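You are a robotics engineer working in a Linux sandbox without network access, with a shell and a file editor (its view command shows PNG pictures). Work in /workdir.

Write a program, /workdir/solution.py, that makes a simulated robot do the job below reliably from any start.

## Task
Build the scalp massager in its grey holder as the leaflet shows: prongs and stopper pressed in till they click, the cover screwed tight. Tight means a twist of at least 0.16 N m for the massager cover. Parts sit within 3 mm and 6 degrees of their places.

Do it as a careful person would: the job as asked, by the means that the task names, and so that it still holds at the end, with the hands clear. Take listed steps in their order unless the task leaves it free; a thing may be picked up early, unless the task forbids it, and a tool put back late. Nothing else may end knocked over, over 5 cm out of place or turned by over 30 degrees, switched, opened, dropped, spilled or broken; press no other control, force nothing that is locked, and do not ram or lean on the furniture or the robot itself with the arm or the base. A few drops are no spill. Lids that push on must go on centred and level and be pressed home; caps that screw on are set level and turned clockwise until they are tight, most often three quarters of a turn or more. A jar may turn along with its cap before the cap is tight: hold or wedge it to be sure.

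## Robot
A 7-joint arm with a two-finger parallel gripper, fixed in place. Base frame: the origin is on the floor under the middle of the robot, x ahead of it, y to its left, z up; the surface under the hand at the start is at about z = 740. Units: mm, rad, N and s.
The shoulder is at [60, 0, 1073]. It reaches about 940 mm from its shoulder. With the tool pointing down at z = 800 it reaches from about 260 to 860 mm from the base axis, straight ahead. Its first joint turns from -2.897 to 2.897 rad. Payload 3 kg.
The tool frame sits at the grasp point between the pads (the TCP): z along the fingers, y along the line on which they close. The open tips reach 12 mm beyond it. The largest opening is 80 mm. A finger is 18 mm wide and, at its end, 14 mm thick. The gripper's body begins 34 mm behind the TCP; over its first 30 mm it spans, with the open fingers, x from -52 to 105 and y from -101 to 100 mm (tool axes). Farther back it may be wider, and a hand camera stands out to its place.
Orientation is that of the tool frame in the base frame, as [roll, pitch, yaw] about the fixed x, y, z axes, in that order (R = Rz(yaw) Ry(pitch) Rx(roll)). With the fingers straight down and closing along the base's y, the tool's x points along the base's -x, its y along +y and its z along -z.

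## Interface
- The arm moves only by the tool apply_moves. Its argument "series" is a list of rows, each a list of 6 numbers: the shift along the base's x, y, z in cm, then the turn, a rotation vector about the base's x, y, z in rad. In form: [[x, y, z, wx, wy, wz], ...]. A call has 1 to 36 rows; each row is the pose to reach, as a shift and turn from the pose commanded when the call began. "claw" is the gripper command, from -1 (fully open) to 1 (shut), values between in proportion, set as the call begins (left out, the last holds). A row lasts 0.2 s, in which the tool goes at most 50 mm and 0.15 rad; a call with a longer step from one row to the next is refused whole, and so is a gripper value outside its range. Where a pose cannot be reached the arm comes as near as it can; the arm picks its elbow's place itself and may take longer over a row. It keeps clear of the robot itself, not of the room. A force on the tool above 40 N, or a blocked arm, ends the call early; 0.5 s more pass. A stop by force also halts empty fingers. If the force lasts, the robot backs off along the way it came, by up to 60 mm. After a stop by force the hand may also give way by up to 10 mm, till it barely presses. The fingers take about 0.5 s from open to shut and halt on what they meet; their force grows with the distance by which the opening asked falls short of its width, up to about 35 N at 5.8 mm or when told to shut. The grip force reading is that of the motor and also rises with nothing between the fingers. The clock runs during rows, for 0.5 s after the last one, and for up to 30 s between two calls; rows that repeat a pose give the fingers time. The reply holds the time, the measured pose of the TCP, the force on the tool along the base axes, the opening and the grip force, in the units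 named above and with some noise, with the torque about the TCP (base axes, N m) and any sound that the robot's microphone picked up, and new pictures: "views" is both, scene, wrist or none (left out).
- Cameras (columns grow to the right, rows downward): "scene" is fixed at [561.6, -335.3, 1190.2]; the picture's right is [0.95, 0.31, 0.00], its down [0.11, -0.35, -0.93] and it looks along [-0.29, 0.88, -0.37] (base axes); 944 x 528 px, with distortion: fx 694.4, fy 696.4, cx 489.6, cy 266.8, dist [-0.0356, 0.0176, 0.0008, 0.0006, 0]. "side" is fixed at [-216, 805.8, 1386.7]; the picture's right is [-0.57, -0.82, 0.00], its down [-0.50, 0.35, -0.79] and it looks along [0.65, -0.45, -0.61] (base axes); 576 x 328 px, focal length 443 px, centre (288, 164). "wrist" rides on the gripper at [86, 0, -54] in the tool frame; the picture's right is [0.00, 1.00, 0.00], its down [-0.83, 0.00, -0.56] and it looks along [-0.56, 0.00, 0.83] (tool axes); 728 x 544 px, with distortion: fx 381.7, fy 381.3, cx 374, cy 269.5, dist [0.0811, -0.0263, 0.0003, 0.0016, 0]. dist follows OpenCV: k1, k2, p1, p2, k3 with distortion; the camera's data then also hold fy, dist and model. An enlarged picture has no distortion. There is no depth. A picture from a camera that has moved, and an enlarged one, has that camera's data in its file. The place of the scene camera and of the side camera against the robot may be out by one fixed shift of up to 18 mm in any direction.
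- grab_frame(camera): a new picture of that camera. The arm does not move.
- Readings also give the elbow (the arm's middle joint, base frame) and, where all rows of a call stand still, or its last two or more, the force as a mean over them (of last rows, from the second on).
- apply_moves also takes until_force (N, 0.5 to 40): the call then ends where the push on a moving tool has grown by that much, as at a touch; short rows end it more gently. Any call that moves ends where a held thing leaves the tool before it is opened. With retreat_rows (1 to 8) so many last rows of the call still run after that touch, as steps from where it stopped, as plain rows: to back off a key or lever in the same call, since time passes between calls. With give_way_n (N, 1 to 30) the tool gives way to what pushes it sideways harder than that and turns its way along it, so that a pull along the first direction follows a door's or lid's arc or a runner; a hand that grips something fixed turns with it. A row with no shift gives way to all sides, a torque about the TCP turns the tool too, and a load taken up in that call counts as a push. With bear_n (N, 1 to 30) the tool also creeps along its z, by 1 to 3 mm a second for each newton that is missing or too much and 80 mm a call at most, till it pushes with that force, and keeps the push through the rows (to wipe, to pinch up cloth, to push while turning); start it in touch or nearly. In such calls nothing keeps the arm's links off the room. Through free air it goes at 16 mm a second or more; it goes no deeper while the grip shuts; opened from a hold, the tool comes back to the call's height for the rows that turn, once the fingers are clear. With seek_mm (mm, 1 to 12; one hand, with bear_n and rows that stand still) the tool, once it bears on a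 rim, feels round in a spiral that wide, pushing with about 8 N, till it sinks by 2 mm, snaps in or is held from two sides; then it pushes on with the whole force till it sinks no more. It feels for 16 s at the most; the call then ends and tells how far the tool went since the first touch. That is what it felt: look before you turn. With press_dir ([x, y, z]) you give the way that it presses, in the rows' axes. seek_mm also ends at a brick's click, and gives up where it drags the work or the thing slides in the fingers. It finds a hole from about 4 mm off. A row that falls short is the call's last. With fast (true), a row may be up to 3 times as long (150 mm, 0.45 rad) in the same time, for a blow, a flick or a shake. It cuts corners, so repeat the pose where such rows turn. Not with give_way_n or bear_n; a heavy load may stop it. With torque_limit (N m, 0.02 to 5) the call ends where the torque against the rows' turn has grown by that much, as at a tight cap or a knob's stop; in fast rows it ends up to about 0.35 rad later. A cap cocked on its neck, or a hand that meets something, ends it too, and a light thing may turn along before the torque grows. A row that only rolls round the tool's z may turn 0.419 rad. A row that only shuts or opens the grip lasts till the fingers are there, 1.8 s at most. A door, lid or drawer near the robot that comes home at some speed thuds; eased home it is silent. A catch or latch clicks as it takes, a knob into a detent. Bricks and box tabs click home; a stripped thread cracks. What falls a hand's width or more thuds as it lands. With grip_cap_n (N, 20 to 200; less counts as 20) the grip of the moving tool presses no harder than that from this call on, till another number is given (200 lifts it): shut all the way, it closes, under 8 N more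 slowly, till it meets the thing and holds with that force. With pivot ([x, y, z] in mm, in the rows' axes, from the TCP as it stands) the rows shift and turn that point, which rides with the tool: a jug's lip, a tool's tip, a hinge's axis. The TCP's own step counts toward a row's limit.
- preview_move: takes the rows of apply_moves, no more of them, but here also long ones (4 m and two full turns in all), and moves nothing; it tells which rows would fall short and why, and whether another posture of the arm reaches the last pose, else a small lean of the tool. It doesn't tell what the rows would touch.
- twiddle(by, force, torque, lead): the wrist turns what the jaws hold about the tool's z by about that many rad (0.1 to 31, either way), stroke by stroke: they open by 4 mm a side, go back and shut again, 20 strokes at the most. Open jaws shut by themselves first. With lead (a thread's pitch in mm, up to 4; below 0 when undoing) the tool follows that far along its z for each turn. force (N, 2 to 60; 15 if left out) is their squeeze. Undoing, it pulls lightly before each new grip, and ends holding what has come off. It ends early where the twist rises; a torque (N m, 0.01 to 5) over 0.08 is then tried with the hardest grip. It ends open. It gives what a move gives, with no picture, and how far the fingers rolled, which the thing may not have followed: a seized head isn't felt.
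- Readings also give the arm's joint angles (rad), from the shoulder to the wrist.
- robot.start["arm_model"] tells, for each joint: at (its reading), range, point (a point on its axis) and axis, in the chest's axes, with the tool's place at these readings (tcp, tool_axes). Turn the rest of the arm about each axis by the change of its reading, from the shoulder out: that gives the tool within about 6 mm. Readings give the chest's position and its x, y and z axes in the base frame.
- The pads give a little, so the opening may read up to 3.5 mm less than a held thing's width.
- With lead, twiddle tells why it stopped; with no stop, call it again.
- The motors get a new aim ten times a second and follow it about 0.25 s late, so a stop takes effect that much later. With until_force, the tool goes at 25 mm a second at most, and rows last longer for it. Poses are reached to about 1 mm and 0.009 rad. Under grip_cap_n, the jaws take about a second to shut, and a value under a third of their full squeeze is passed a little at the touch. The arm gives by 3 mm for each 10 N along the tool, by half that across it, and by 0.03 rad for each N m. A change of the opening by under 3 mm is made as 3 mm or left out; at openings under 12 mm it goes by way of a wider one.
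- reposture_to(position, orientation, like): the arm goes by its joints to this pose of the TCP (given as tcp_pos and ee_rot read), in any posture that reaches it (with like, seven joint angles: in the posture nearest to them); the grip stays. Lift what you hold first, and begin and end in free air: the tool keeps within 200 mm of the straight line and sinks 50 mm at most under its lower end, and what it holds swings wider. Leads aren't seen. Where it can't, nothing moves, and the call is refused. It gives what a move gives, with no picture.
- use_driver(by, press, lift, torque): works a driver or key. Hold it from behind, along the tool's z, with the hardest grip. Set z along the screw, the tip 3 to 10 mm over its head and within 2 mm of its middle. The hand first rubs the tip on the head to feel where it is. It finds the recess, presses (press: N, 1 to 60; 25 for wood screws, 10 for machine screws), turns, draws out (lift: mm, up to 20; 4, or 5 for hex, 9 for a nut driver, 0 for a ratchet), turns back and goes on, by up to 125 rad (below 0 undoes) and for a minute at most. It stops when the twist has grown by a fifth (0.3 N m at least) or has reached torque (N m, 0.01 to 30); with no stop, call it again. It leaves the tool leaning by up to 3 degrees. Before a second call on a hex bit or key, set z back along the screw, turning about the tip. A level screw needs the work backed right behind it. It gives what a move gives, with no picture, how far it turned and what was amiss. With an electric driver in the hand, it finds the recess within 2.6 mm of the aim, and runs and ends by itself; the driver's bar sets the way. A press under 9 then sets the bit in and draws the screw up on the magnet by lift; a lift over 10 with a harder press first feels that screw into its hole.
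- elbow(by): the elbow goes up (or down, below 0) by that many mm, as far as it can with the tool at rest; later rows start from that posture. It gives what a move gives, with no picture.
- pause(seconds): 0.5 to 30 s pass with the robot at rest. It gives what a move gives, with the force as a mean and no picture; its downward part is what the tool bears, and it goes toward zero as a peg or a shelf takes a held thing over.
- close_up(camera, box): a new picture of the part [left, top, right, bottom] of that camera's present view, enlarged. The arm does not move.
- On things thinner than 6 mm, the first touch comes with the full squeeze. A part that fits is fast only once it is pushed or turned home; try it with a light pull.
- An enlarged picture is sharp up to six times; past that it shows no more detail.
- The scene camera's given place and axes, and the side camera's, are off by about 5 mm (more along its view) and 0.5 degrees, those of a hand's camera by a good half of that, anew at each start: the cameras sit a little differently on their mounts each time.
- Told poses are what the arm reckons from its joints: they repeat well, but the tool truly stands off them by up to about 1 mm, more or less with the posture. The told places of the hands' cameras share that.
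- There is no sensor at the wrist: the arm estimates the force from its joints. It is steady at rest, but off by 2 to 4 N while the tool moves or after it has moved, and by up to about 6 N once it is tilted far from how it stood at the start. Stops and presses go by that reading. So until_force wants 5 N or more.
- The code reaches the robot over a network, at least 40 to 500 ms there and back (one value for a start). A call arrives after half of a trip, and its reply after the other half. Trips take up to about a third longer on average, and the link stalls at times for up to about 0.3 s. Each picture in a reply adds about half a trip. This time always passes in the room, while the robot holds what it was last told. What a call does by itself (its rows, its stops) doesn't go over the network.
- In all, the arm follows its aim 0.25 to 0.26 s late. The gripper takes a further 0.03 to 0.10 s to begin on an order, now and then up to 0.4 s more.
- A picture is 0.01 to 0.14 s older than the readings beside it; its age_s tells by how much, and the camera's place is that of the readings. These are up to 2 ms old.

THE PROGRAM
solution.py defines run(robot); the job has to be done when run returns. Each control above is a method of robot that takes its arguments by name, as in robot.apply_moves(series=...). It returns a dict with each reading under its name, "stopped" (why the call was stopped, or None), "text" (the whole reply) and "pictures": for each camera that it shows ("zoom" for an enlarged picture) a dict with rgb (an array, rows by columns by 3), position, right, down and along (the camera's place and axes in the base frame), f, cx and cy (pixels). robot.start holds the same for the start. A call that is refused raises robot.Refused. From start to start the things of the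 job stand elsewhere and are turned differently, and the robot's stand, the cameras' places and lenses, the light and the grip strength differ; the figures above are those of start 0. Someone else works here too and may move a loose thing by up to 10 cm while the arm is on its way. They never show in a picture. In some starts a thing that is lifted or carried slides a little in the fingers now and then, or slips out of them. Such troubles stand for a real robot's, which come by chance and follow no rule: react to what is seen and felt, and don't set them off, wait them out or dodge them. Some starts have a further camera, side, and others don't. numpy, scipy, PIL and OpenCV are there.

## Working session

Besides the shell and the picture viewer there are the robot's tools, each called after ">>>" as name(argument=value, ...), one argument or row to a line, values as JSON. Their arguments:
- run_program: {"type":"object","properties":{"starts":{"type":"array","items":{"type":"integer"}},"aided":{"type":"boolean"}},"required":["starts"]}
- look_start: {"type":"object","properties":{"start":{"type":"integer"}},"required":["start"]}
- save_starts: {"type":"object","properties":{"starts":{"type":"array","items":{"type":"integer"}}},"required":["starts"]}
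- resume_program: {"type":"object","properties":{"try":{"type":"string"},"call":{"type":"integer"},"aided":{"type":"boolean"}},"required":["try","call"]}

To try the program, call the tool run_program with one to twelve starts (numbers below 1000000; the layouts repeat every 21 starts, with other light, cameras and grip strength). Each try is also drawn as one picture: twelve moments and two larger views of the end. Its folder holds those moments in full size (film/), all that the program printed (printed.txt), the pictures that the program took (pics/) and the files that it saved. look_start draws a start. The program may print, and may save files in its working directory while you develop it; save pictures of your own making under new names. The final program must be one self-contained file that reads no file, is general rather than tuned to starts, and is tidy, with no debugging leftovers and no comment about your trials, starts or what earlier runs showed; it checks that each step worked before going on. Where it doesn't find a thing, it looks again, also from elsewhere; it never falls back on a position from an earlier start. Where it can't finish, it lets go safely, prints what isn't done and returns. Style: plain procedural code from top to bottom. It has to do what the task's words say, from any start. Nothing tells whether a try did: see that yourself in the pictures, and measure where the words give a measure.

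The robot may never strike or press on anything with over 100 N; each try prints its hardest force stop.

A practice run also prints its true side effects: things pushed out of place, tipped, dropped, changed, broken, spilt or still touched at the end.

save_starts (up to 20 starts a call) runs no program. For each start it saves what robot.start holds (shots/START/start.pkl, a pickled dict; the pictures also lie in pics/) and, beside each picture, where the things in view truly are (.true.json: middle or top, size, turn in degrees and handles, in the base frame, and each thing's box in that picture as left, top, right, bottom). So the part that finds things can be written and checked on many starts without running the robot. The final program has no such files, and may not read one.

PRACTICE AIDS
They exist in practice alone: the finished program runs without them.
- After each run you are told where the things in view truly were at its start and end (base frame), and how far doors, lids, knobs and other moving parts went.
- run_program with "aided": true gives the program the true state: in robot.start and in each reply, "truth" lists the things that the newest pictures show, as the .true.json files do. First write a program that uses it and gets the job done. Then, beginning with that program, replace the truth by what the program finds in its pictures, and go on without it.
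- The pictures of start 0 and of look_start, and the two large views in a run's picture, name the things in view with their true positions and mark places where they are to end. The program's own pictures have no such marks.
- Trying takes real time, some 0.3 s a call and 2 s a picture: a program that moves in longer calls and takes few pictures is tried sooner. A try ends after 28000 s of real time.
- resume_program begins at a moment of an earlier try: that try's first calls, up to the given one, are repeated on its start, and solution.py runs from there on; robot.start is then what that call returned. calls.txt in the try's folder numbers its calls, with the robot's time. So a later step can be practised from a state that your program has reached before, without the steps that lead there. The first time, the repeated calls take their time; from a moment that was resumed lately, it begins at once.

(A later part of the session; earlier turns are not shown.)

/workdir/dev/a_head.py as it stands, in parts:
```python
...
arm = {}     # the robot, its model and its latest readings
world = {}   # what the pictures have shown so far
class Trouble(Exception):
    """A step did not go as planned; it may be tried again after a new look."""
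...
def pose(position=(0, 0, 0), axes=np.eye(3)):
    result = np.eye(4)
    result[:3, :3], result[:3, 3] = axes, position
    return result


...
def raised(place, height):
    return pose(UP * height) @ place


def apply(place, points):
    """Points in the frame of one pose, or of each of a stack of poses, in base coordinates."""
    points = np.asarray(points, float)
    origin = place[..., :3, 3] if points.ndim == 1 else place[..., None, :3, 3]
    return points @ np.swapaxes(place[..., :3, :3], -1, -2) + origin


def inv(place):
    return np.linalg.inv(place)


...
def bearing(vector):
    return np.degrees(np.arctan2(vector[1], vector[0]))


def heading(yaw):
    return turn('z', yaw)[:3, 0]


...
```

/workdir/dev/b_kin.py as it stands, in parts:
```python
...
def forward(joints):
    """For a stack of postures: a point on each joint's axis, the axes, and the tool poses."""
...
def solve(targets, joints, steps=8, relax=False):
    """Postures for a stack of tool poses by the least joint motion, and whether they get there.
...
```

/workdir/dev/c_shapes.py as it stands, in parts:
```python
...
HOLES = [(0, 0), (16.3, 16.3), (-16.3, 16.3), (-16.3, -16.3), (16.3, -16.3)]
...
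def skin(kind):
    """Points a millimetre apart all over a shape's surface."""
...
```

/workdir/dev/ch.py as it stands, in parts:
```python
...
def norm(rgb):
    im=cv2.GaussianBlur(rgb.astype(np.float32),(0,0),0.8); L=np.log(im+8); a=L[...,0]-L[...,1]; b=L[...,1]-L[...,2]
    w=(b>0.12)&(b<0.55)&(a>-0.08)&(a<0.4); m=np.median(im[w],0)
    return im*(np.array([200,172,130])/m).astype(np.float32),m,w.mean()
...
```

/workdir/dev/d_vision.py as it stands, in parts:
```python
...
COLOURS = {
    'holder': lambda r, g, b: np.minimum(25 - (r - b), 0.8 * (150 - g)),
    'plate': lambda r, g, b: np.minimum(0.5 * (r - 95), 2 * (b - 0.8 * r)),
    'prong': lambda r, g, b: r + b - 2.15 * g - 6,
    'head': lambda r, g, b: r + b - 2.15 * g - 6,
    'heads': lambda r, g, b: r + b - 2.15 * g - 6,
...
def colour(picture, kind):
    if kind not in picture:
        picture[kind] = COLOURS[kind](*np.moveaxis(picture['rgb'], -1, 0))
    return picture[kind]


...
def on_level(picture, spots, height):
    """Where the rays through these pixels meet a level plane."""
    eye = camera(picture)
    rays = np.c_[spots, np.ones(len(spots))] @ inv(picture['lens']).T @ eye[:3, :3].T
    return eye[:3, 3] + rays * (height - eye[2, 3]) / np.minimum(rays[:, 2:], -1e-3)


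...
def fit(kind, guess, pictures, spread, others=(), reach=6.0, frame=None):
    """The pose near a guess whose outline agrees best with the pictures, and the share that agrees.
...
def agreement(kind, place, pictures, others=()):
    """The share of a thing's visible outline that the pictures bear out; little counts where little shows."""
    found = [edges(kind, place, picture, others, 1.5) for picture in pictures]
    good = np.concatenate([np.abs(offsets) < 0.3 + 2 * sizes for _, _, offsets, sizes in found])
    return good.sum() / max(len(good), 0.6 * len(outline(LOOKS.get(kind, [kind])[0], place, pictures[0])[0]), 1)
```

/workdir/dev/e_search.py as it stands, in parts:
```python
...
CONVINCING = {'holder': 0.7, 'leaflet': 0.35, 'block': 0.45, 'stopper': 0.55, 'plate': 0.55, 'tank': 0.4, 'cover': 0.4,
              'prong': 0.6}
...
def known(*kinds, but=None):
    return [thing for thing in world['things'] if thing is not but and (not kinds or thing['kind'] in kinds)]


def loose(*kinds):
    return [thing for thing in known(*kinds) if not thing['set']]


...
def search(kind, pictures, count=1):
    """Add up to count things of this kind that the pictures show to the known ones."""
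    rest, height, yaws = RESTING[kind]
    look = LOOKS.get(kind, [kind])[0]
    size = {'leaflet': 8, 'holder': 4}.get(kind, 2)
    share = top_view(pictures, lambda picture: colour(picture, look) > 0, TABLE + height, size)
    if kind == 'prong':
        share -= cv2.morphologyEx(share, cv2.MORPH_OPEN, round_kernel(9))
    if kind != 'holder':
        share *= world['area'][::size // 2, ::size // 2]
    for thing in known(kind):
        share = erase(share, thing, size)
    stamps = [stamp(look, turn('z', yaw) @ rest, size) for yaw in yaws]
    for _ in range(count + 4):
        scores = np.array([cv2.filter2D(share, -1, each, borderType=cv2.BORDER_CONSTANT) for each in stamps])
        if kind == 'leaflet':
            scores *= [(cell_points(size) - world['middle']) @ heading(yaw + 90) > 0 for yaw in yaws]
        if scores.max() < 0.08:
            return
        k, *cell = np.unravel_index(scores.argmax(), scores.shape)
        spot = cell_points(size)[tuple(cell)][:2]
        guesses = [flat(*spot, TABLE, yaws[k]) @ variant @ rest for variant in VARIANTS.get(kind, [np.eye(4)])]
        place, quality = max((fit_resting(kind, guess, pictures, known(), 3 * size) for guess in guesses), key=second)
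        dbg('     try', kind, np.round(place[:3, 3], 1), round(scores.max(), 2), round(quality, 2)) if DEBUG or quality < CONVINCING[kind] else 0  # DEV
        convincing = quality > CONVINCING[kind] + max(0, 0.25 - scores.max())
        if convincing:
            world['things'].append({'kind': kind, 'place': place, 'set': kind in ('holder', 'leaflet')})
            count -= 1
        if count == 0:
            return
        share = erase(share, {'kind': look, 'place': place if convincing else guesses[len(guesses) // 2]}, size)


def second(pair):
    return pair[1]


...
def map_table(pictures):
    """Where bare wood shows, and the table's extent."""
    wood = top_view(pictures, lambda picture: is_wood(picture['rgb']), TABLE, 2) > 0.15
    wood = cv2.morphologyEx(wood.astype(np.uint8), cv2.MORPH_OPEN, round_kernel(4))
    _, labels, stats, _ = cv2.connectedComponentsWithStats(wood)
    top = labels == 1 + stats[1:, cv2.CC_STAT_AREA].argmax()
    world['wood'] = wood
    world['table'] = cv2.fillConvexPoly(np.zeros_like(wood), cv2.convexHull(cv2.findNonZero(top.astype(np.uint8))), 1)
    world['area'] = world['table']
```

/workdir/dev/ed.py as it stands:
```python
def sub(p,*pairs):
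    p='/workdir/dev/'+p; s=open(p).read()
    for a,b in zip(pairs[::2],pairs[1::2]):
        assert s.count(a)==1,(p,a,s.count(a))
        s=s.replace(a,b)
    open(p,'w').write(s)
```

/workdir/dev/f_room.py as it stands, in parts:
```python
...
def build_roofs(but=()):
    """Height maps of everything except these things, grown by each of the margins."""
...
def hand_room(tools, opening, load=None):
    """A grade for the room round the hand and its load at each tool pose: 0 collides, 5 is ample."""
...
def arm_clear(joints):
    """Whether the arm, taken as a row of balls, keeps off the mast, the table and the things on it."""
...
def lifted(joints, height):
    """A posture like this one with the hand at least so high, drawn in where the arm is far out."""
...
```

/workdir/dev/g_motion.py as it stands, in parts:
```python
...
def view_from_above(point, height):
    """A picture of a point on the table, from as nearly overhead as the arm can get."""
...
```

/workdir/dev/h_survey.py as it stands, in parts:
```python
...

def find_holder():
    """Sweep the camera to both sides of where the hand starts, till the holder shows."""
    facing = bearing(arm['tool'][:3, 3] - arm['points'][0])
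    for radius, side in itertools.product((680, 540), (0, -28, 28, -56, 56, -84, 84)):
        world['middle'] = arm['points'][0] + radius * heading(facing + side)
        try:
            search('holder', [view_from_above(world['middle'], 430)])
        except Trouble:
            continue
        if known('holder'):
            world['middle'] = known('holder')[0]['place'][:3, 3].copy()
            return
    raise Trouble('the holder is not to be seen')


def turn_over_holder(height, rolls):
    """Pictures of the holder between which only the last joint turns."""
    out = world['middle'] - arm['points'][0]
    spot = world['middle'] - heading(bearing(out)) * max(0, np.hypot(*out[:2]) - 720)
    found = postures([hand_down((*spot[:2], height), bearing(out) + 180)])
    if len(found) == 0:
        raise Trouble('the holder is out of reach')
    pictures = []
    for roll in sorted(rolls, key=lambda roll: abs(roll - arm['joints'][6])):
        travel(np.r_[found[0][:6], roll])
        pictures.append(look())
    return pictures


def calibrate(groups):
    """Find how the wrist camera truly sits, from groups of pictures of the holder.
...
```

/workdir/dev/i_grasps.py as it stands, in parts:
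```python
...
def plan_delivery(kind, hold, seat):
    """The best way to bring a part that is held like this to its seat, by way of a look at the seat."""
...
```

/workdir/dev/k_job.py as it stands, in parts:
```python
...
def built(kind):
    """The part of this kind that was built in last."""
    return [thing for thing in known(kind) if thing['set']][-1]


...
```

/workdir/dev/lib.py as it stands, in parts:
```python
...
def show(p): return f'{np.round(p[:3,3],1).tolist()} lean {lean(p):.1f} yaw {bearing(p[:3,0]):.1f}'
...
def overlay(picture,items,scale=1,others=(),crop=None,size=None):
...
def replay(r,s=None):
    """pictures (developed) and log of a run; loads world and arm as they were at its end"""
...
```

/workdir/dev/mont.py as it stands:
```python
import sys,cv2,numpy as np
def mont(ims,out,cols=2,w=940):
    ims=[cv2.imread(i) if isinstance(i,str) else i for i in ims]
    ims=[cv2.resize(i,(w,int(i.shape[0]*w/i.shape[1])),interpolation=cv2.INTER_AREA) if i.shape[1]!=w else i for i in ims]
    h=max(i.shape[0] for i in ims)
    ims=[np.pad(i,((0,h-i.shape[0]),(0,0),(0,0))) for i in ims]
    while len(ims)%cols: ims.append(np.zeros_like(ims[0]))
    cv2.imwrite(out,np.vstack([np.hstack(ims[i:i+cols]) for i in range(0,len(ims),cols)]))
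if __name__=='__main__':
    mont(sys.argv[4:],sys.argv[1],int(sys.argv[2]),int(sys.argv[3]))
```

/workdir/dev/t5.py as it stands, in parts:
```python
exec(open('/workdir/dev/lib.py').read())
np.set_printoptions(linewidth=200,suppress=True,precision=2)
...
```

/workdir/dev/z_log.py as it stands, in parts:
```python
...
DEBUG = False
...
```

```bash
cd /workdir; cp solution.py dev/sol_025.txt; for s in 2 8 3 10 11; do echo "== $s"; grep -B3 -A3 'TROUBLE\|STOP\|REFUSED\|vanished\|posture' runs/025_start$s/trace.txt | cut -c1-165 | head -48; done; grep -h 'lowered' runs/025_*/trace.txt | awk '{print $4,$(NF)}' | sort | awk '{a[$1]=a[$1]" "$2} END{for(k in a)print k,a[k]}'; head -12 runs/025_start4/trace.txt | cut -c1-150
```

```text
== 2
[60 p17]   hover prong [99.6, 449.2, 747.0] lean 83.1 yaw -52.5 -> [99.4, 449.6, 747.0] lean 83.1 yaw -52.4 0.96
[67 p17]   grip 13.0 left -0.1 off [-0.1 -0.2  0. ]
[68 p18]   held [99.4, 449.6, 747.0] lean 83.1 yaw -52.4 -> [98.8, 449.2, 747.0] lean 83.1 yaw -52.8 0.8
[71 p18]    REFUSED it found no way there; nothing moved [177.6, 542.4, 821.1] lean 152.1 yaw 175.2 -> [201.6, 632.0, 874.1] lean 134.6 yaw -134.2 [ 1.66  0.49 -0.14
[74 p19]   in hand [208.6, 637.8, 870.6] lean 0.3 yaw 44.8 -> [208.3, 638.1, 870.8] lean 0.3 yaw 44.8 0.9
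[74 p19]   refit plate [229.5, 659.7, 784.2] lean 0.0 yaw -0.2 -> [229.9, 660.6, 784.5] lean 0.0 yaw -0.0 0.68
[80 p19]   lowered prong [0. 0. 0.] left 0.2
--
[118 p25]   hover prong [90.8, 654.6, 746.9] lean 83.0 yaw -150.0 -> [91.4, 655.1, 747.0] lean 83.1 yaw -150.7 0.96
[125 p25]   grip 13.2 left -0.4 off [-0.8  0.2 -0.1]
[126 p26]   held [91.4, 655.1, 747.0] lean 83.1 yaw -150.7 -> [91.4, 654.5, 747.0] lean 83.1 yaw -150.6 0.9
[129 p26]    REFUSED it found no way there; nothing moved [133.7, 747.4, 879.4] lean 139.8 yaw -65.4 -> [218.4, 648.4, 874.5] lean 135.2 yaw -135.0 [ 1.75  0.76 -0.1
[132 p27]   in hand [224.4, 654.5, 870.7] lean 0.2 yaw 44.8 -> [224.6, 654.3, 870.3] lean 0.2 yaw 44.8 0.9
[132 p27]   refit plate [229.4, 659.9, 784.3] lean 0.0 yaw -0.1 -> [229.8, 660.7, 784.5] lean 0.0 yaw -0.0 0.74
[138 p27]   lowered prong [0. 0. 0.] left -0.7
--
[269 p44]   pressed 24 left 0.5
[272 p45] move aside prong [421.9, 518.1, 747.0] lean 83.1 yaw 135.0 (-1, -14) 4 25
[275 p46]   hover prong [421.9, 518.1, 747.0] lean 83.1 yaw 135.0 -> [422.2, 517.9, 747.0] lean 83.1 yaw 130.1 0.48
[275 p46] TROUBLE place_prong the prong is no longer where it was
[279 p47] fetch prong [419.1, 521.0, 747.0] lean 83.1 yaw -47.3 (1, 44) 4 25
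[282 p48]   hover prong [419.1, 521.0, 747.0] lean 83.1 yaw -47.3 -> [418.9, 521.6, 747.0] lean 83.1 yaw -47.6 1.0
[289 p48]   grip 13.0 left 0.4 off [-0.3 -0.1 -0.7]
--
[400 p64]   refit stopper [229.2, 659.1, 861.9] lean 0.2 yaw 15.4 -> [229.2, 659.1, 862.3] lean 1.0 yaw 15.5 1.0
[402 p64]   pressed 16 left 0.1
[406 p64]    SOUND ['heard: snap']
[406 p64]    STOP stopped in row 13: the force on the tool passed its limit at 40 N (the [-1.  0.  0.] op 0.0
[406 p64]   pressed 24 left -1.2
== 8
[158 p30]   hover prong [245.5, 439.4, 746.9] lean 83.0 yaw 180.0 -> [246.0, 439.6, 747.0] lean 83.1 yaw -179.5 0.93
[163 p30]   grip 13.0 left 0.5 off [-0.1  0.6 -0.7]
[164 p31]   held [246.0, 439.6, 747.0] lean 83.1 yaw -179.5 -> [246.4, 439.5, 747.0] lean 83.1 yaw -179.3 0.83
[167 p31]    STOP the held thing left the tool; the commanded pose is now the measured o [ 0. -1.  1.] op 0.0
[167 p31] TROUBLE place_prong the arm was stopped on its way: the held thing left the tool
[171 p32] fetch prong [288.7, 419.9, 747.0] lean 83.1 yaw 168.2 (1, 38) 5 25
[174 p33]   hover prong [288.7, 419.9, 747.0] lean 83.1 yaw 168.2 -> [289.1, 420.4, 747.0] lean 83.1 yaw 168.1 0.94
[181 p33]   grip 13.0 left 0.3 off [ 0.  -0.4 -0.5]
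--
[200 p36]   pressed 16 left 1.5
[204 p36]    SOUND ['heard: snap']
[204 p36]   pressed 24 left 0.4
[207 p37] TROUBLE place_prong the prong cannot be taken where it lies
[210 p38] TROUBLE place_prong the prong cannot be taken where it lies
[213 p39] TROUBLE place_prong the prong cannot be taken where it lies
[216 p40] TROUBLE place_prong the prong cannot be taken where it lies
[219 p41] TROUBLE place_prong the prong cannot be taken where it lies
[222 p42] TROUBLE place_prong the prong cannot be taken where it lies
== 3
[328 p53] fetch tank [301.6, 717.9, 740.3] lean 0.0 yaw -0.5 0 5 43
[331 p54]   hover tank [301.6, 717.9, 740.3] lean 0.0 yaw -0.5 -> [300.8, 717.9, 739.6] lean 0.0 yaw -3.6 0.98
[337 p54]   grip 21.8 left 0.3 off [ 0.2  0.  -0.1]
[339 p54]    STOP the held thing left the tool; the commanded pose is now the measured o [-0.  2.  0.] op 0.0
[339 p54] TROUBLE place_tank the arm was stopped on its way: the held thing left the tool
[343 p55] fetch tank [347.8, 775.5, 739.9] lean 0.0 yaw 0.1 -30 5 43
[346 p56]   hover tank [347.8, 775.5, 739.9] lean 0.0 yaw 0.1 -> [347.2, 776.0, 739.1] lean 0.0 yaw -0.1 0.41
[353 p56]   grip 21.5 left -0.3 off [-0.1  0.2  0.6]
[354 p56]    STOP stopped in row 5: the held thing left the tool; the commanded pose is  [ 1.  2. -0.] op 0.0
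[354 p56] TROUBLE place_tank the tank has slipped out of the fingers
[360 p57] fetch tank [347.2, 775.6, 739.9] lean 0.0 yaw 1.3 -30 5 43
[364 p58]   hover tank [347.2, 775.6, 739.9] lean 0.0 yaw 1.3 -> [348.1, 779.0, 738.1] lean 0.0 yaw 2.6 0.28
[364 p58] TROUBLE place_tank the tank is no longer where it was
[369 p59]      try tank [449.4 933.8 740. ] 0.25 0.16
[371 p60] fetch tank [347.6, 775.2, 739.9] lean 0.0 yaw -0.3 -30 5 43
[375 p61]   hover tank [347.6, 775.2, 739.9] lean 0.0 yaw -0.3 -> [348.0, 778.4, 738.0] lean 0.0 yaw 16.2 0.45
[375 p61] TROUBLE place_tank the way to the tank is not as planned
[380 p62] fetch tank [348.0, 778.4, 738.0] lean 0.0 yaw 16.2 -30 5 43
[384 p63]   hover tank [348.0, 778.4, 738.0] lean 0.0 yaw 16.2 -> [347.1, 776.2, 738.9] lean 0.0 yaw 13.1 0.41
[391 p63]   grip 21.8 left -0.1 off [-0.2  0.3 -0. ]
== 10
[98 p23]   hover prong [182.6, 593.3, 747.0] lean 83.1 yaw -136.1 -> [183.2, 594.5, 747.0] lean 83.1 yaw -135.8 0.99
[105 p23]   grip 13.0 left -0.7 off [-0.3  0.4  0.4]
[106 p24]   held [183.2, 594.5, 747.0] lean 83.1 yaw -135.8 -> [184.0, 593.6, 747.0] lean 83.1 yaw -135.2 0.89
[107 p24] TROUBLE place_prong there is no clear way for the arm
[112 p24]   parked [178.9, 594.4, 746.9] lean 83.0 yaw -150.0 left -0.4
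[116 p25] fetch prong [178.9, 594.2, 746.9] lean 83.0 yaw -150.0 (1, 38) 5 25
[119 p26]   hover prong [178.9, 594.2, 746.9] lean 83.0 yaw -150.0 -> [179.5, 594.2, 747.0] lean 83.1 yaw -150.3 0.96
== 11
tank  -0.4 -1.5 0.2 2.1 6.1 6.4 6.4 6.6 6.7
plate  -0.2 -0.4 -0.5 -0.8 0.1
stopper  0.3 0.5 0.6 0.8
prong  -0.1 -0.2 -0.2 -0.4 -0.4 -0.5 -0.6 -0.6 -0.7 -0.7 0.0 0.0 0.0 0.1 0.1 0.1 0.2 0.2 0.3 0.6 0.7 0.7 0.7
cover  -0.4 -0.5 -0.8 1.2
[9 p2] mount [1.2, -1.44, -0.95, 0.16, 0.13, 0.09] [-0.0, 0.0, 0.0]
[19 p6]      try leaflet [418.8 814.1 740.1] 0.56 0.07
[19 p6]      try leaflet [435.4 589.3 740. ] 0.41 0.15
[19 p6]      try leaflet [613.6 751.9 739.8] 0.12 0.02
[19 p6]      try tank [227.2 684.6 740.2] 0.14 0.05
[19 p6]      try plate [304.2 543.  739.8] 0.71 0.46
[19 p6]      try plate [279.2 834.9 740.3] 0.53 0.12
[19 p6]      try plate [421.5 853.  739.9] 0.41 0.1
[19 p6]      try plate [354.8 910.1 740.2] 0.38 0.07
[19 p6]      try plate [435.  925.5 739.9] 0.39 0.06
[19 p6]      try prong [541.8 537.6 747. ] 0.53 0.5
[21 p7]      try tank [227.2 684.6 740.2] 0.14 0.05
```

```bash
cd /workdir; grep REFUSED runs/025_start2/trace.txt | cut -c1-300; cat > /tmp/a.py <<'E'
exec(open('/workdir/dev/lib.py').read())
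P=replay(25,4)
T=P[8]['log']['things']; print([(t['kind'],show(t['place'])) for t in T])
ims=[overlay(P[i],[(t['kind'],t['place']) for t in T],0.6) for i in (1,3,4,5,6)]
a=cv2.resize((world['area']*100+world['wood']*100).astype(np.uint8),ims[0].shape[1::-1]); ims.append(np.dstack([a]*3))
cv2.imwrite('/tmp/o.png',np.vstack([np.hstack(ims[:3]),np.hstack(ims[3:])]))
E
python3 /tmp/a.py
```

```text
[71 p18]    REFUSED it found no way there; nothing moved [177.6, 542.4, 821.1] lean 152.1 yaw 175.2 -> [201.6, 632.0, 874.1] lean 134.6 yaw -134.2 [ 1.66  0.49 -0.14  2.18  1.84  0.03 -0.21] [ 1.97  0.78 -0.39  1.8   1.87 -0.38 -1.02]
[129 p26]    REFUSED it found no way there; nothing moved [133.7, 747.4, 879.4] lean 139.8 yaw -65.4 -> [218.4, 648.4, 874.5] lean 135.2 yaw -135.0 [ 1.75  0.76 -0.19  1.76  0.85 -0.06 -1.09] [ 1.86  0.8  -0.33  1.68  1.99 -0.39 -1.21]
[('holder', '[720.9, 671.2, 740.0] lean 0.0 yaw 9.1'), ('block', '[489.3, 487.4, 740.1] lean 0.0 yaw -7.3'), ('cover', '[564.4, 706.4, 739.7] lean 0.0 yaw 0.5'), ('stopper', '[593.0, 474.8, 779.9] lean 0.0 yaw 0.0'), ('prong', '[333.5, 742.1, 747.0] lean 83.1 yaw 131.5'), ('prong', '[437.1, 444.1, 747.0] lean 83.1 yaw -162.1'), ('prong', '[226.0, 655.2, 747.0] lean 83.1 yaw 69.2'), ('prong', '[306.8, 673.6, 747.0] lean 83.1 yaw 21.9'), ('prong', '[227.0, 654.6, 747.0] lean 83.1 yaw 68.4')]
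```

View /tmp/o.png

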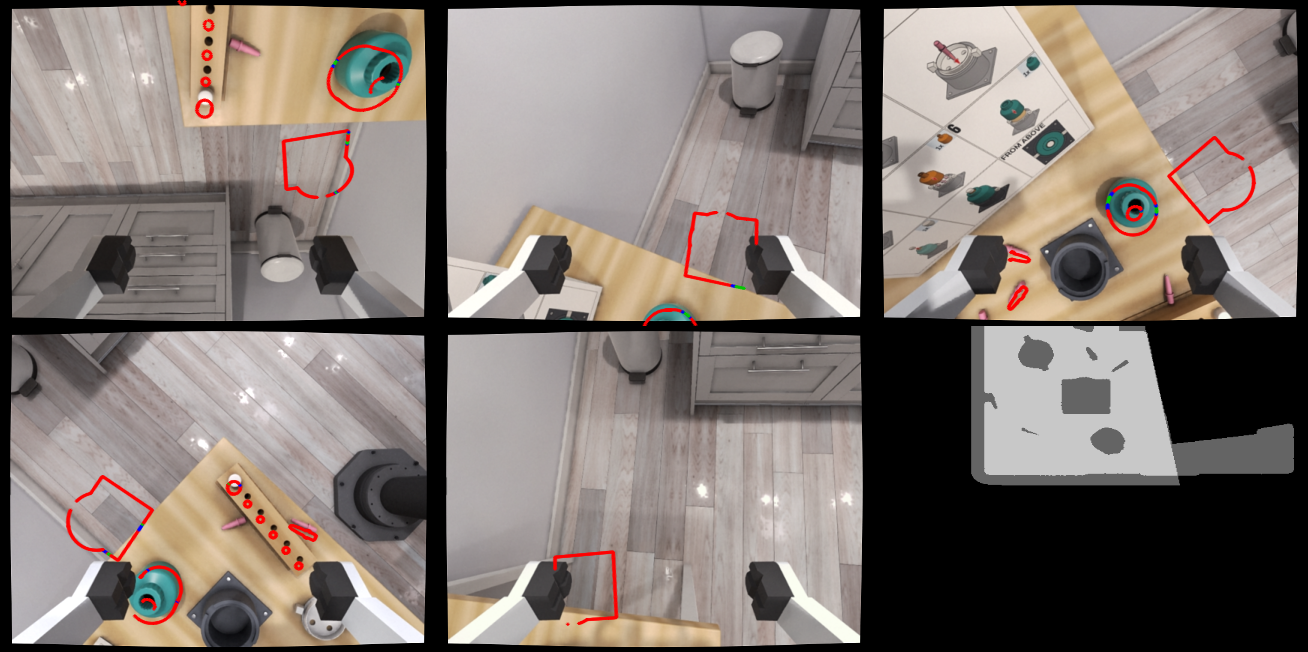

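```bash
cd /workdir; cat > /tmp/a.py <<'E'
exec(open('/workdir/dev/lib.py').read())
P=replay(25,4); DEBUG=True
arm['mount']=np.eye(4); world['things']=[]; p=P[0]; world['middle']=on_level(p,np.array([[374,270.]]),740)[0]; print(world['middle'],[q['log']['by'] for q in P[:4]], P[1]['log']['things'])
search('holder',[p])
cv2.imwrite('/tmp/o.png',np.hstack([overlay(p,[(t['kind'],t['place']) for t in P[1]['log']['things']+known()]),np.dstack([np.clip(128+3*colour(p,'holder'),0,255).astype(np.uint8)]*3)]))
E
python3 /tmp/a.py
```

```text
[632.16790449 368.61026756 740.        ] [['survey', 'find_holder', 'view_from_above'], ['attempt', 'survey', 'turn_over_holder'], ['attempt', 'survey', 'turn_over_holder'], ['attempt', 'survey', 'view_from_above']] [{'kind': 'holder', 'place': array([[ 9.99999994e-01, -1.10428183e-04,  3.73550835e-09,
         7.18254606e+02],
       [ 1.10428183e-04,  9.99999994e-01, -8.17591313e-09,
         6.44789259e+02],
       [-3.73460547e-09,  8.17632558e-09,  1.00000000e+00,
         7.09057189e+02],
       [ 0.00000000e+00,  0.00000000e+00,  0.00000000e+00,
         1.00000000e+00]]), 'set': True}]
     try holder [718.3 644.8 709.1] 0.62 0.66
     try holder [717.8 476.5 716.7] 0.55 0.32
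     try holder [964.5 267.2 740.6] 0.54 0.21
     try holder [960.9 376.6 741.9] 0.56 0.12
     try holder [944.2 492.6 740. ] 0.56 0.0
```

View /tmp/o.png

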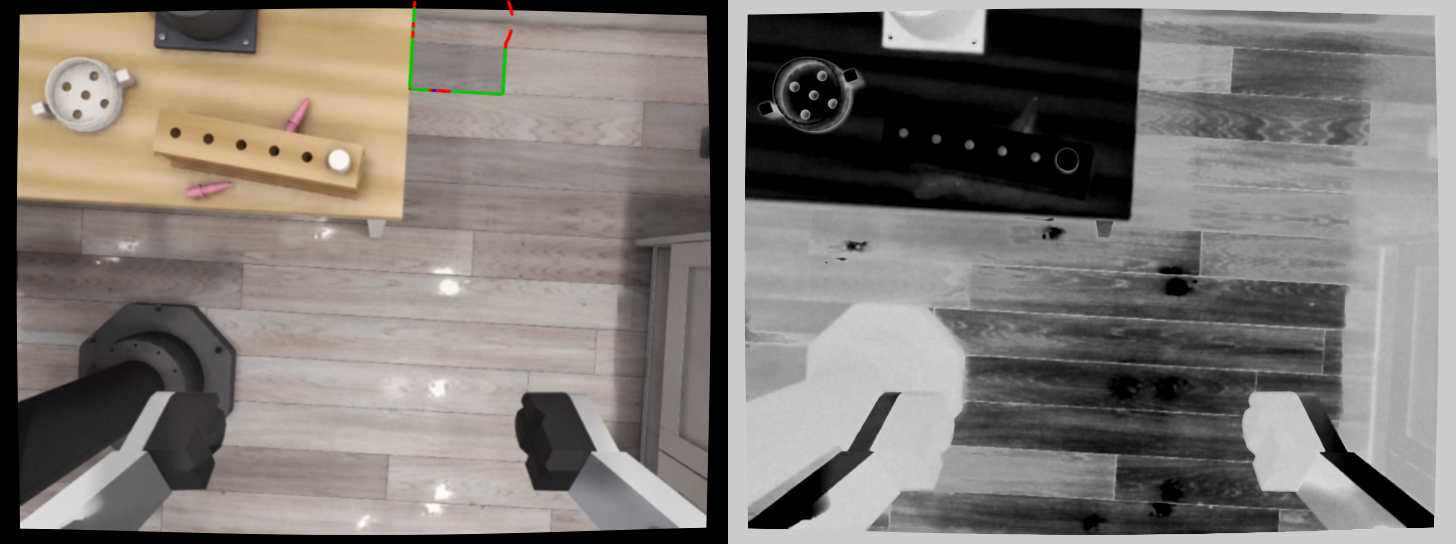

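```bash
cd /workdir; python3 - <<'E'
exec(open('/workdir/dev/ed.py').read())
s=open('/workdir/dev/h_survey.py').read()
old=s[s.index("def find_holder"):s.index("def turn_over_holder")]
sub('h_survey.py',old,'''def find_holder():
    """Sweep the camera to both sides of where the hand started, till the holder shows. Gives pictures of it."""
    facing = bearing(arm['zero tool'][:3, 3] - arm['points'][0])
    for radius, side in itertools.product((680, 540), (0, -28, 28, -56, 56, -84, 84)):
        world.clear()
        world.update(things=[], middle=arm['points'][0] + radius * heading(facing + side))
        arm['mount'] = np.eye(4)
        try:
            pictures = [view_from_above(world['middle'], 430)]
            map_table(pictures)
            search('holder', pictures)
            for holder in known('holder'):
                world['middle'] = holder['place'][:3, 3].copy()
                pictures = turn_over_holder(1050, (-2.3, 0.8))
                calibrate([pictures])
                if agreement('holder', holder['place'], pictures) > CONVINCING['holder']:
                    return pictures
        except Trouble:
            continue
    raise Trouble('the holder is not to be seen')


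''',
"""    find_holder()
    high = turn_over_holder(1050, (-2.3, 0.8))
    calibrate([high])
""","""    high = find_holder()
""")
sub('e_search.py',"""    if kind != 'holder':
        share *= world['area'][::size // 2, ::size // 2]
""","""    share *= world['area'][::size // 2, ::size // 2]
""",
"""    _, labels, stats, _ = cv2""","""    if not wood.any():
        raise Trouble('the table is not to be seen')
    _, labels, stats, _ = cv2""",
"""        convincing = quality > CONVINCING[kind] + max(0, 0.25 - scores.max())
""","""        twice = any(np.linalg.norm(middle_of(thing) - middle_of({'kind': kind, 'place': place})) < 6 for thing in known())
        convincing = quality > CONVINCING[kind] + max(0, 0.25 - scores.max()) and not twice
""",
"""def second(pair):""","""def middle_of(thing):
    return apply(thing['place'], skin(thing['kind']).mean(0))


def second(pair):""")
E
cat > /tmp/a.py <<'E'
exec(open('/workdir/dev/lib.py').read())
P=replay(25,3)
ims=[overlay(P[i],[(t['kind'],t['place']) for t in P[i]['log']['things'] if t['kind']=='tank'],1) for i in (56,58)]
P=replay(25,2)
ims2=[overlay(P[i],[(t['kind'],t['place']) for t in P[i]['log']['things'] if t['kind']=='prong' and not t['set']],1) for i in (46,48)]
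cv2.imwrite('/tmp/o.png',np.vstack([np.hstack(ims),np.hstack(ims2)]))
np.set_printoptions(linewidth=220,suppress=True,precision=2)
P=replay(25,10); l=P[24]['log']; world['things']=l['things']
j,_=solve(raised(l['tool'],45),l['joints'][None],20); arm['joints']=j[0]; arm['tool']=raised(l['tool'],45); arm['opening']=13
load={'kind':'prong','hold':inv(l['tool'])@[t for t in P[23]['log']['things'] if t['kind']=='prong' and np.linalg.norm(t['place'][:2,3]-[183,594])<5][0]['place']}
build_roofs(); pl=plan_delivery('prong',load['hold'],raised(built('plate')['place'],28)); goal=pl['joints']; print(arm['joints'],goal)
ends=np.array([arm['joints'],goal]); print(hand_room(forward(ends)[2],13,load))
for height in (0, 830, 870, 910, 960, 1020, 1090):
    path = np.array([ends[0], lifted(ends[0], height), lifted(goal, height), goal])
    counts = [int(np.abs(b - a).max() / 0.03) + 2 for a, b in zip(path, path[1:])]
    steps = np.concatenate([np.linspace(a, b, count) for a, b, count in zip(path, path[1:], counts)])
    print(height,''.join(map(str,hand_room(forward(steps)[2],13,load))),''.join(map(str,arm_clear(steps)*1)))
E
python3 /tmp/a.py
```

```text
Traceback (most recent call last):
  File "/tmp/a.py", line 11, in <module>
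    build_roofs(); pl=plan_delivery('prong',load['hold'],raised(built('plate')['place'],28)); goal=pl['joints']; print(arm['joints'],goal)
                                                                                                   ~~^^^^^^^^^^
TypeError: 'NoneType' object is not subscriptable
```

View /tmp/o.png

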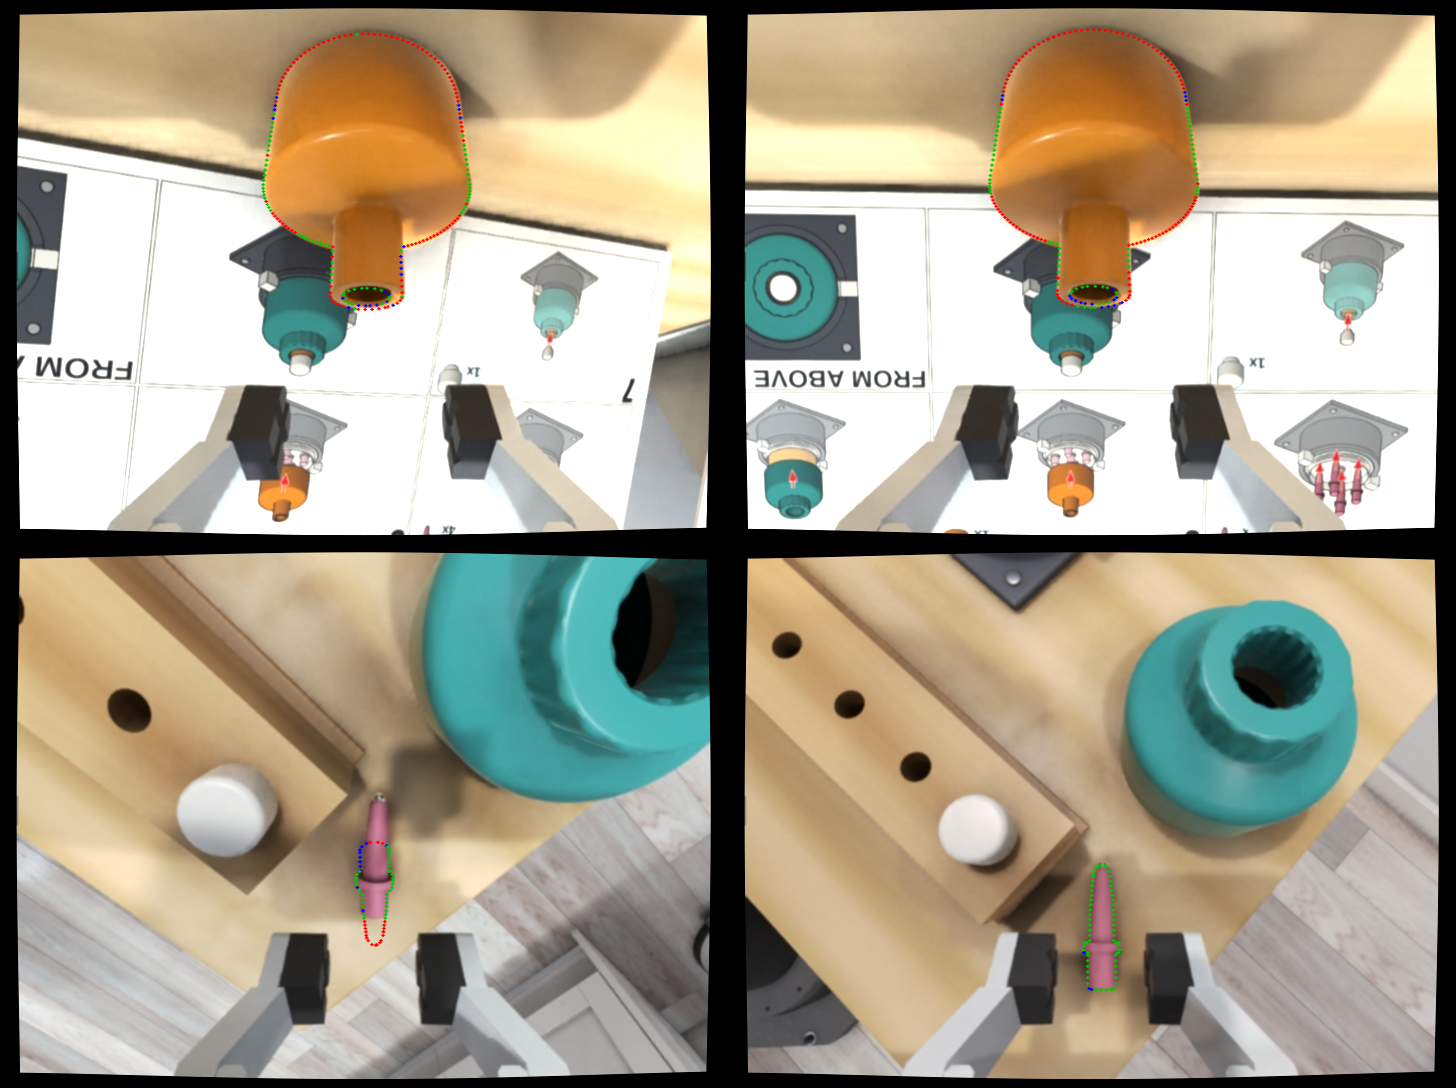

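```bash
cd /workdir; cat > /tmp/a.py <<'E'
exec(open('/workdir/dev/lib.py').read())
np.set_printoptions(linewidth=220,suppress=True,precision=2)
P=replay(25,10); l=P[24]['log']; world['things']=l['things']
j,_=solve(raised(l['tool'],45),l['joints'][None],20); arm['joints']=j[0]; arm['tool']=raised(l['tool'],45); arm['opening']=13
load={'kind':'prong','hold':inv(l['tool'])@[t for t in P[23]['log']['things'] if t['kind']=='prong' and np.linalg.norm(t['place'][:2,3]-[183,594])<5][0]['place']}
build_roofs(); pl=plan_delivery('prong',load['hold'],built('plate')['place']@pose((*HOLES[len(known('prong'))-len(loose('prong'))],28))); goal=pl['joints']; print(arm['joints'],goal)
ends=np.array([arm['joints'],goal]); print(hand_room(forward(ends)[2],13,load))
for height in (0, 830, 870, 910, 960, 1020, 1090):
    path = np.array([ends[0], lifted(ends[0], height), lifted(goal, height), goal])
    counts = [int(np.abs(b - a).max() / 0.03) + 2 for a, b in zip(path, path[1:])]
    steps = np.concatenate([np.linspace(a, b, count) for a, b, count in zip(path, path[1:], counts)])
    print(height,''.join(map(str,hand_room(forward(steps)[2],13,load)))); print(height,''.join(map(str,arm_clear(steps)*1)))
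F={'old':COLOURS['tank'],'a':lambda r,g,b: np.minimum(r-0.8*g-0.65*b-5,2*(g-b)),'b':lambda r,g,b: np.minimum(1.5*(r-1.25*g)-5,3*(g-b)),'c':lambda r,g,b: np.minimum(1.5*r-1.2*g-b-3,3*(g-b))}
for r,s,truth in ((25,3,None),(25,2,None),(25,10,None),(25,11,None),(21,7,None)):
    P=replay(r,s)
    for i,p in enumerate(P):
        T=p['log']['things']; t=[t for t in T if t['kind']=='tank']
        if not t or p['log']['load'] or p['log']['by'][-1] not in ('line_up',): continue
        t=t[0]
        if np.linalg.norm((p['tool']-t['place'])[:2,3])>75: continue
        out=[]
        for k,f in F.items():
            COLOURS['tank']=f; p.pop('tank',None); pl,q=fit('tank',t['place'],[p],(6,6,.7,0,0,0),[o for o in T if o is not t],6); out.append(f"{k} {pl[:3,3].round(1)} {q:.2f}")
        print(s,i,' | '.join(out))
E
python3 /tmp/a.py
```

```text
[ 1.29  0.57  0.07  2.07 -1.78  0.38 -0.89] [ 1.72  0.7  -0.74  1.97 -0.78  0.38  1.87]
[5 5]
0 55555555555555555555555555555555555555555555555555555555555555555555555555555555555555555555555555
0 11111111111111111111111111111111111111111111111111111111111111111111111111111111111111111111111111
830 555555555555555555555555555555555555555555555555555555555555555555555555555555555555555555555555555555
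830 111111111111111111111111111111111111111111111111111111111111111111111111111111111111111111111111111111
870 5555555555555555555555555555555555555555555555555555555555555555555555555555555555555555555555555555555555555555
870 1111111111111111111111111111111111111111111111111111111111111111111111111111111111111111111111111111111111111111
910 55555555555555555555555555555555555555555555555555555555555555555555555555555555555555555555555555555555555555555555555555
910 11111111111111111111111111111111111111111111111111111111111111111111111111111111111111111111111111111111111111111111111111
960 5555555555555555555555555555555555555555555555555555555555555555555555555555555555555555555555555555555555555555555555555555555555555555
960 1111111111111111111111111111111111111111111111111111111111111111111111111111111111111111111111111111111111111111111111111111111111111111
1020 55555555555555555555555555555555555555555555555555555555555555555555555555555555555555555555555555555555555555555555555555555555555555555555555555555555
1020 11111111111111111111111111111111111111111111111111111111111111111111111111111111111111111111111111111111111111111111111111111111111111111111111111111111
1090 555555555555555555555555555555555555555555555555555555555555555555555555555555555555555555555555555555555555555555555555555555555555555555555555555555555555555555555555
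1090 111111111111111111111111111111111111111111111111111111111111111111111111111111111111111111111111111111111111111111111111111111111111111111111111111111111111111111111111
3 54 old [300.8 717.8 739.6] 0.98 | a [300.8 717.8 739.8] 0.98 | b [300.8 717.8 740. ] 0.98 | c [300.8 717.8 739.8] 0.98
3 56 old [347.3 776.  739.2] 0.42 | a [347.2 775.6 739.6] 0.82 | b [347.1 775.6 739.7] 0.81 | c [347.2 775.6 739.6] 0.87
3 58 old [347.1 776.1 738.9] 0.41 | a [346.8 775.8 739.8] 0.79 | b [346.8 775.8 739.9] 0.83 | c [346.8 775.8 739.7] 0.87
3 61 old [346.8 776.3 739. ] 0.38 | a [346.5 775.8 739.6] 0.80 | b [346.5 775.8 739.6] 0.81 | c [346.6 775.9 739.6] 0.84
3 63 old [347.  776.2 739. ] 0.41 | a [346.8 775.9 739.5] 0.79 | b [346.7 775.9 739.8] 0.83 | c [346.8 775.9 739.5] 0.86
2 53 old [321.3 761.9 740. ] 0.99 | a [321.3 761.9 740.2] 0.99 | b [321.3 762.  740.5] 0.99 | c [321.3 761.9 740.2] 0.99
10 55 old [347.8 783.3 739.9] 0.96 | a [347.8 783.3 740. ] 0.96 | b [347.8 783.3 740.2] 0.97 | c [347.8 783.3 740. ] 0.96
11 51 old [740.4 109.3 739.4] 0.96 | a [740.4 109.3 739.6] 0.95 | b [740.4 109.3 739.8] 0.95 | c [740.4 109.3 739.6] 0.95
7 57 old [252.  584.6 740. ] 0.66 | a [252.5 584.5 740.1] 0.92 | b [252.7 584.4 740.3] 0.95 | c [252.5 584.5 740.1] 0.93
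7 61 old [246.8 510.2 740.1] 0.64 | a [247.5 509.7 740.2] 0.90 | b [247.6 509.7 740.3] 0.90 | c [247.5 509.7 740.2] 0.92
7 65 old [244.3 508.9 739.9] 0.68 | a [244.9 508.9 740. ] 0.96 | b [245.  509.  740.2] 0.94 | c [245.  509.  740.1] 0.96
```

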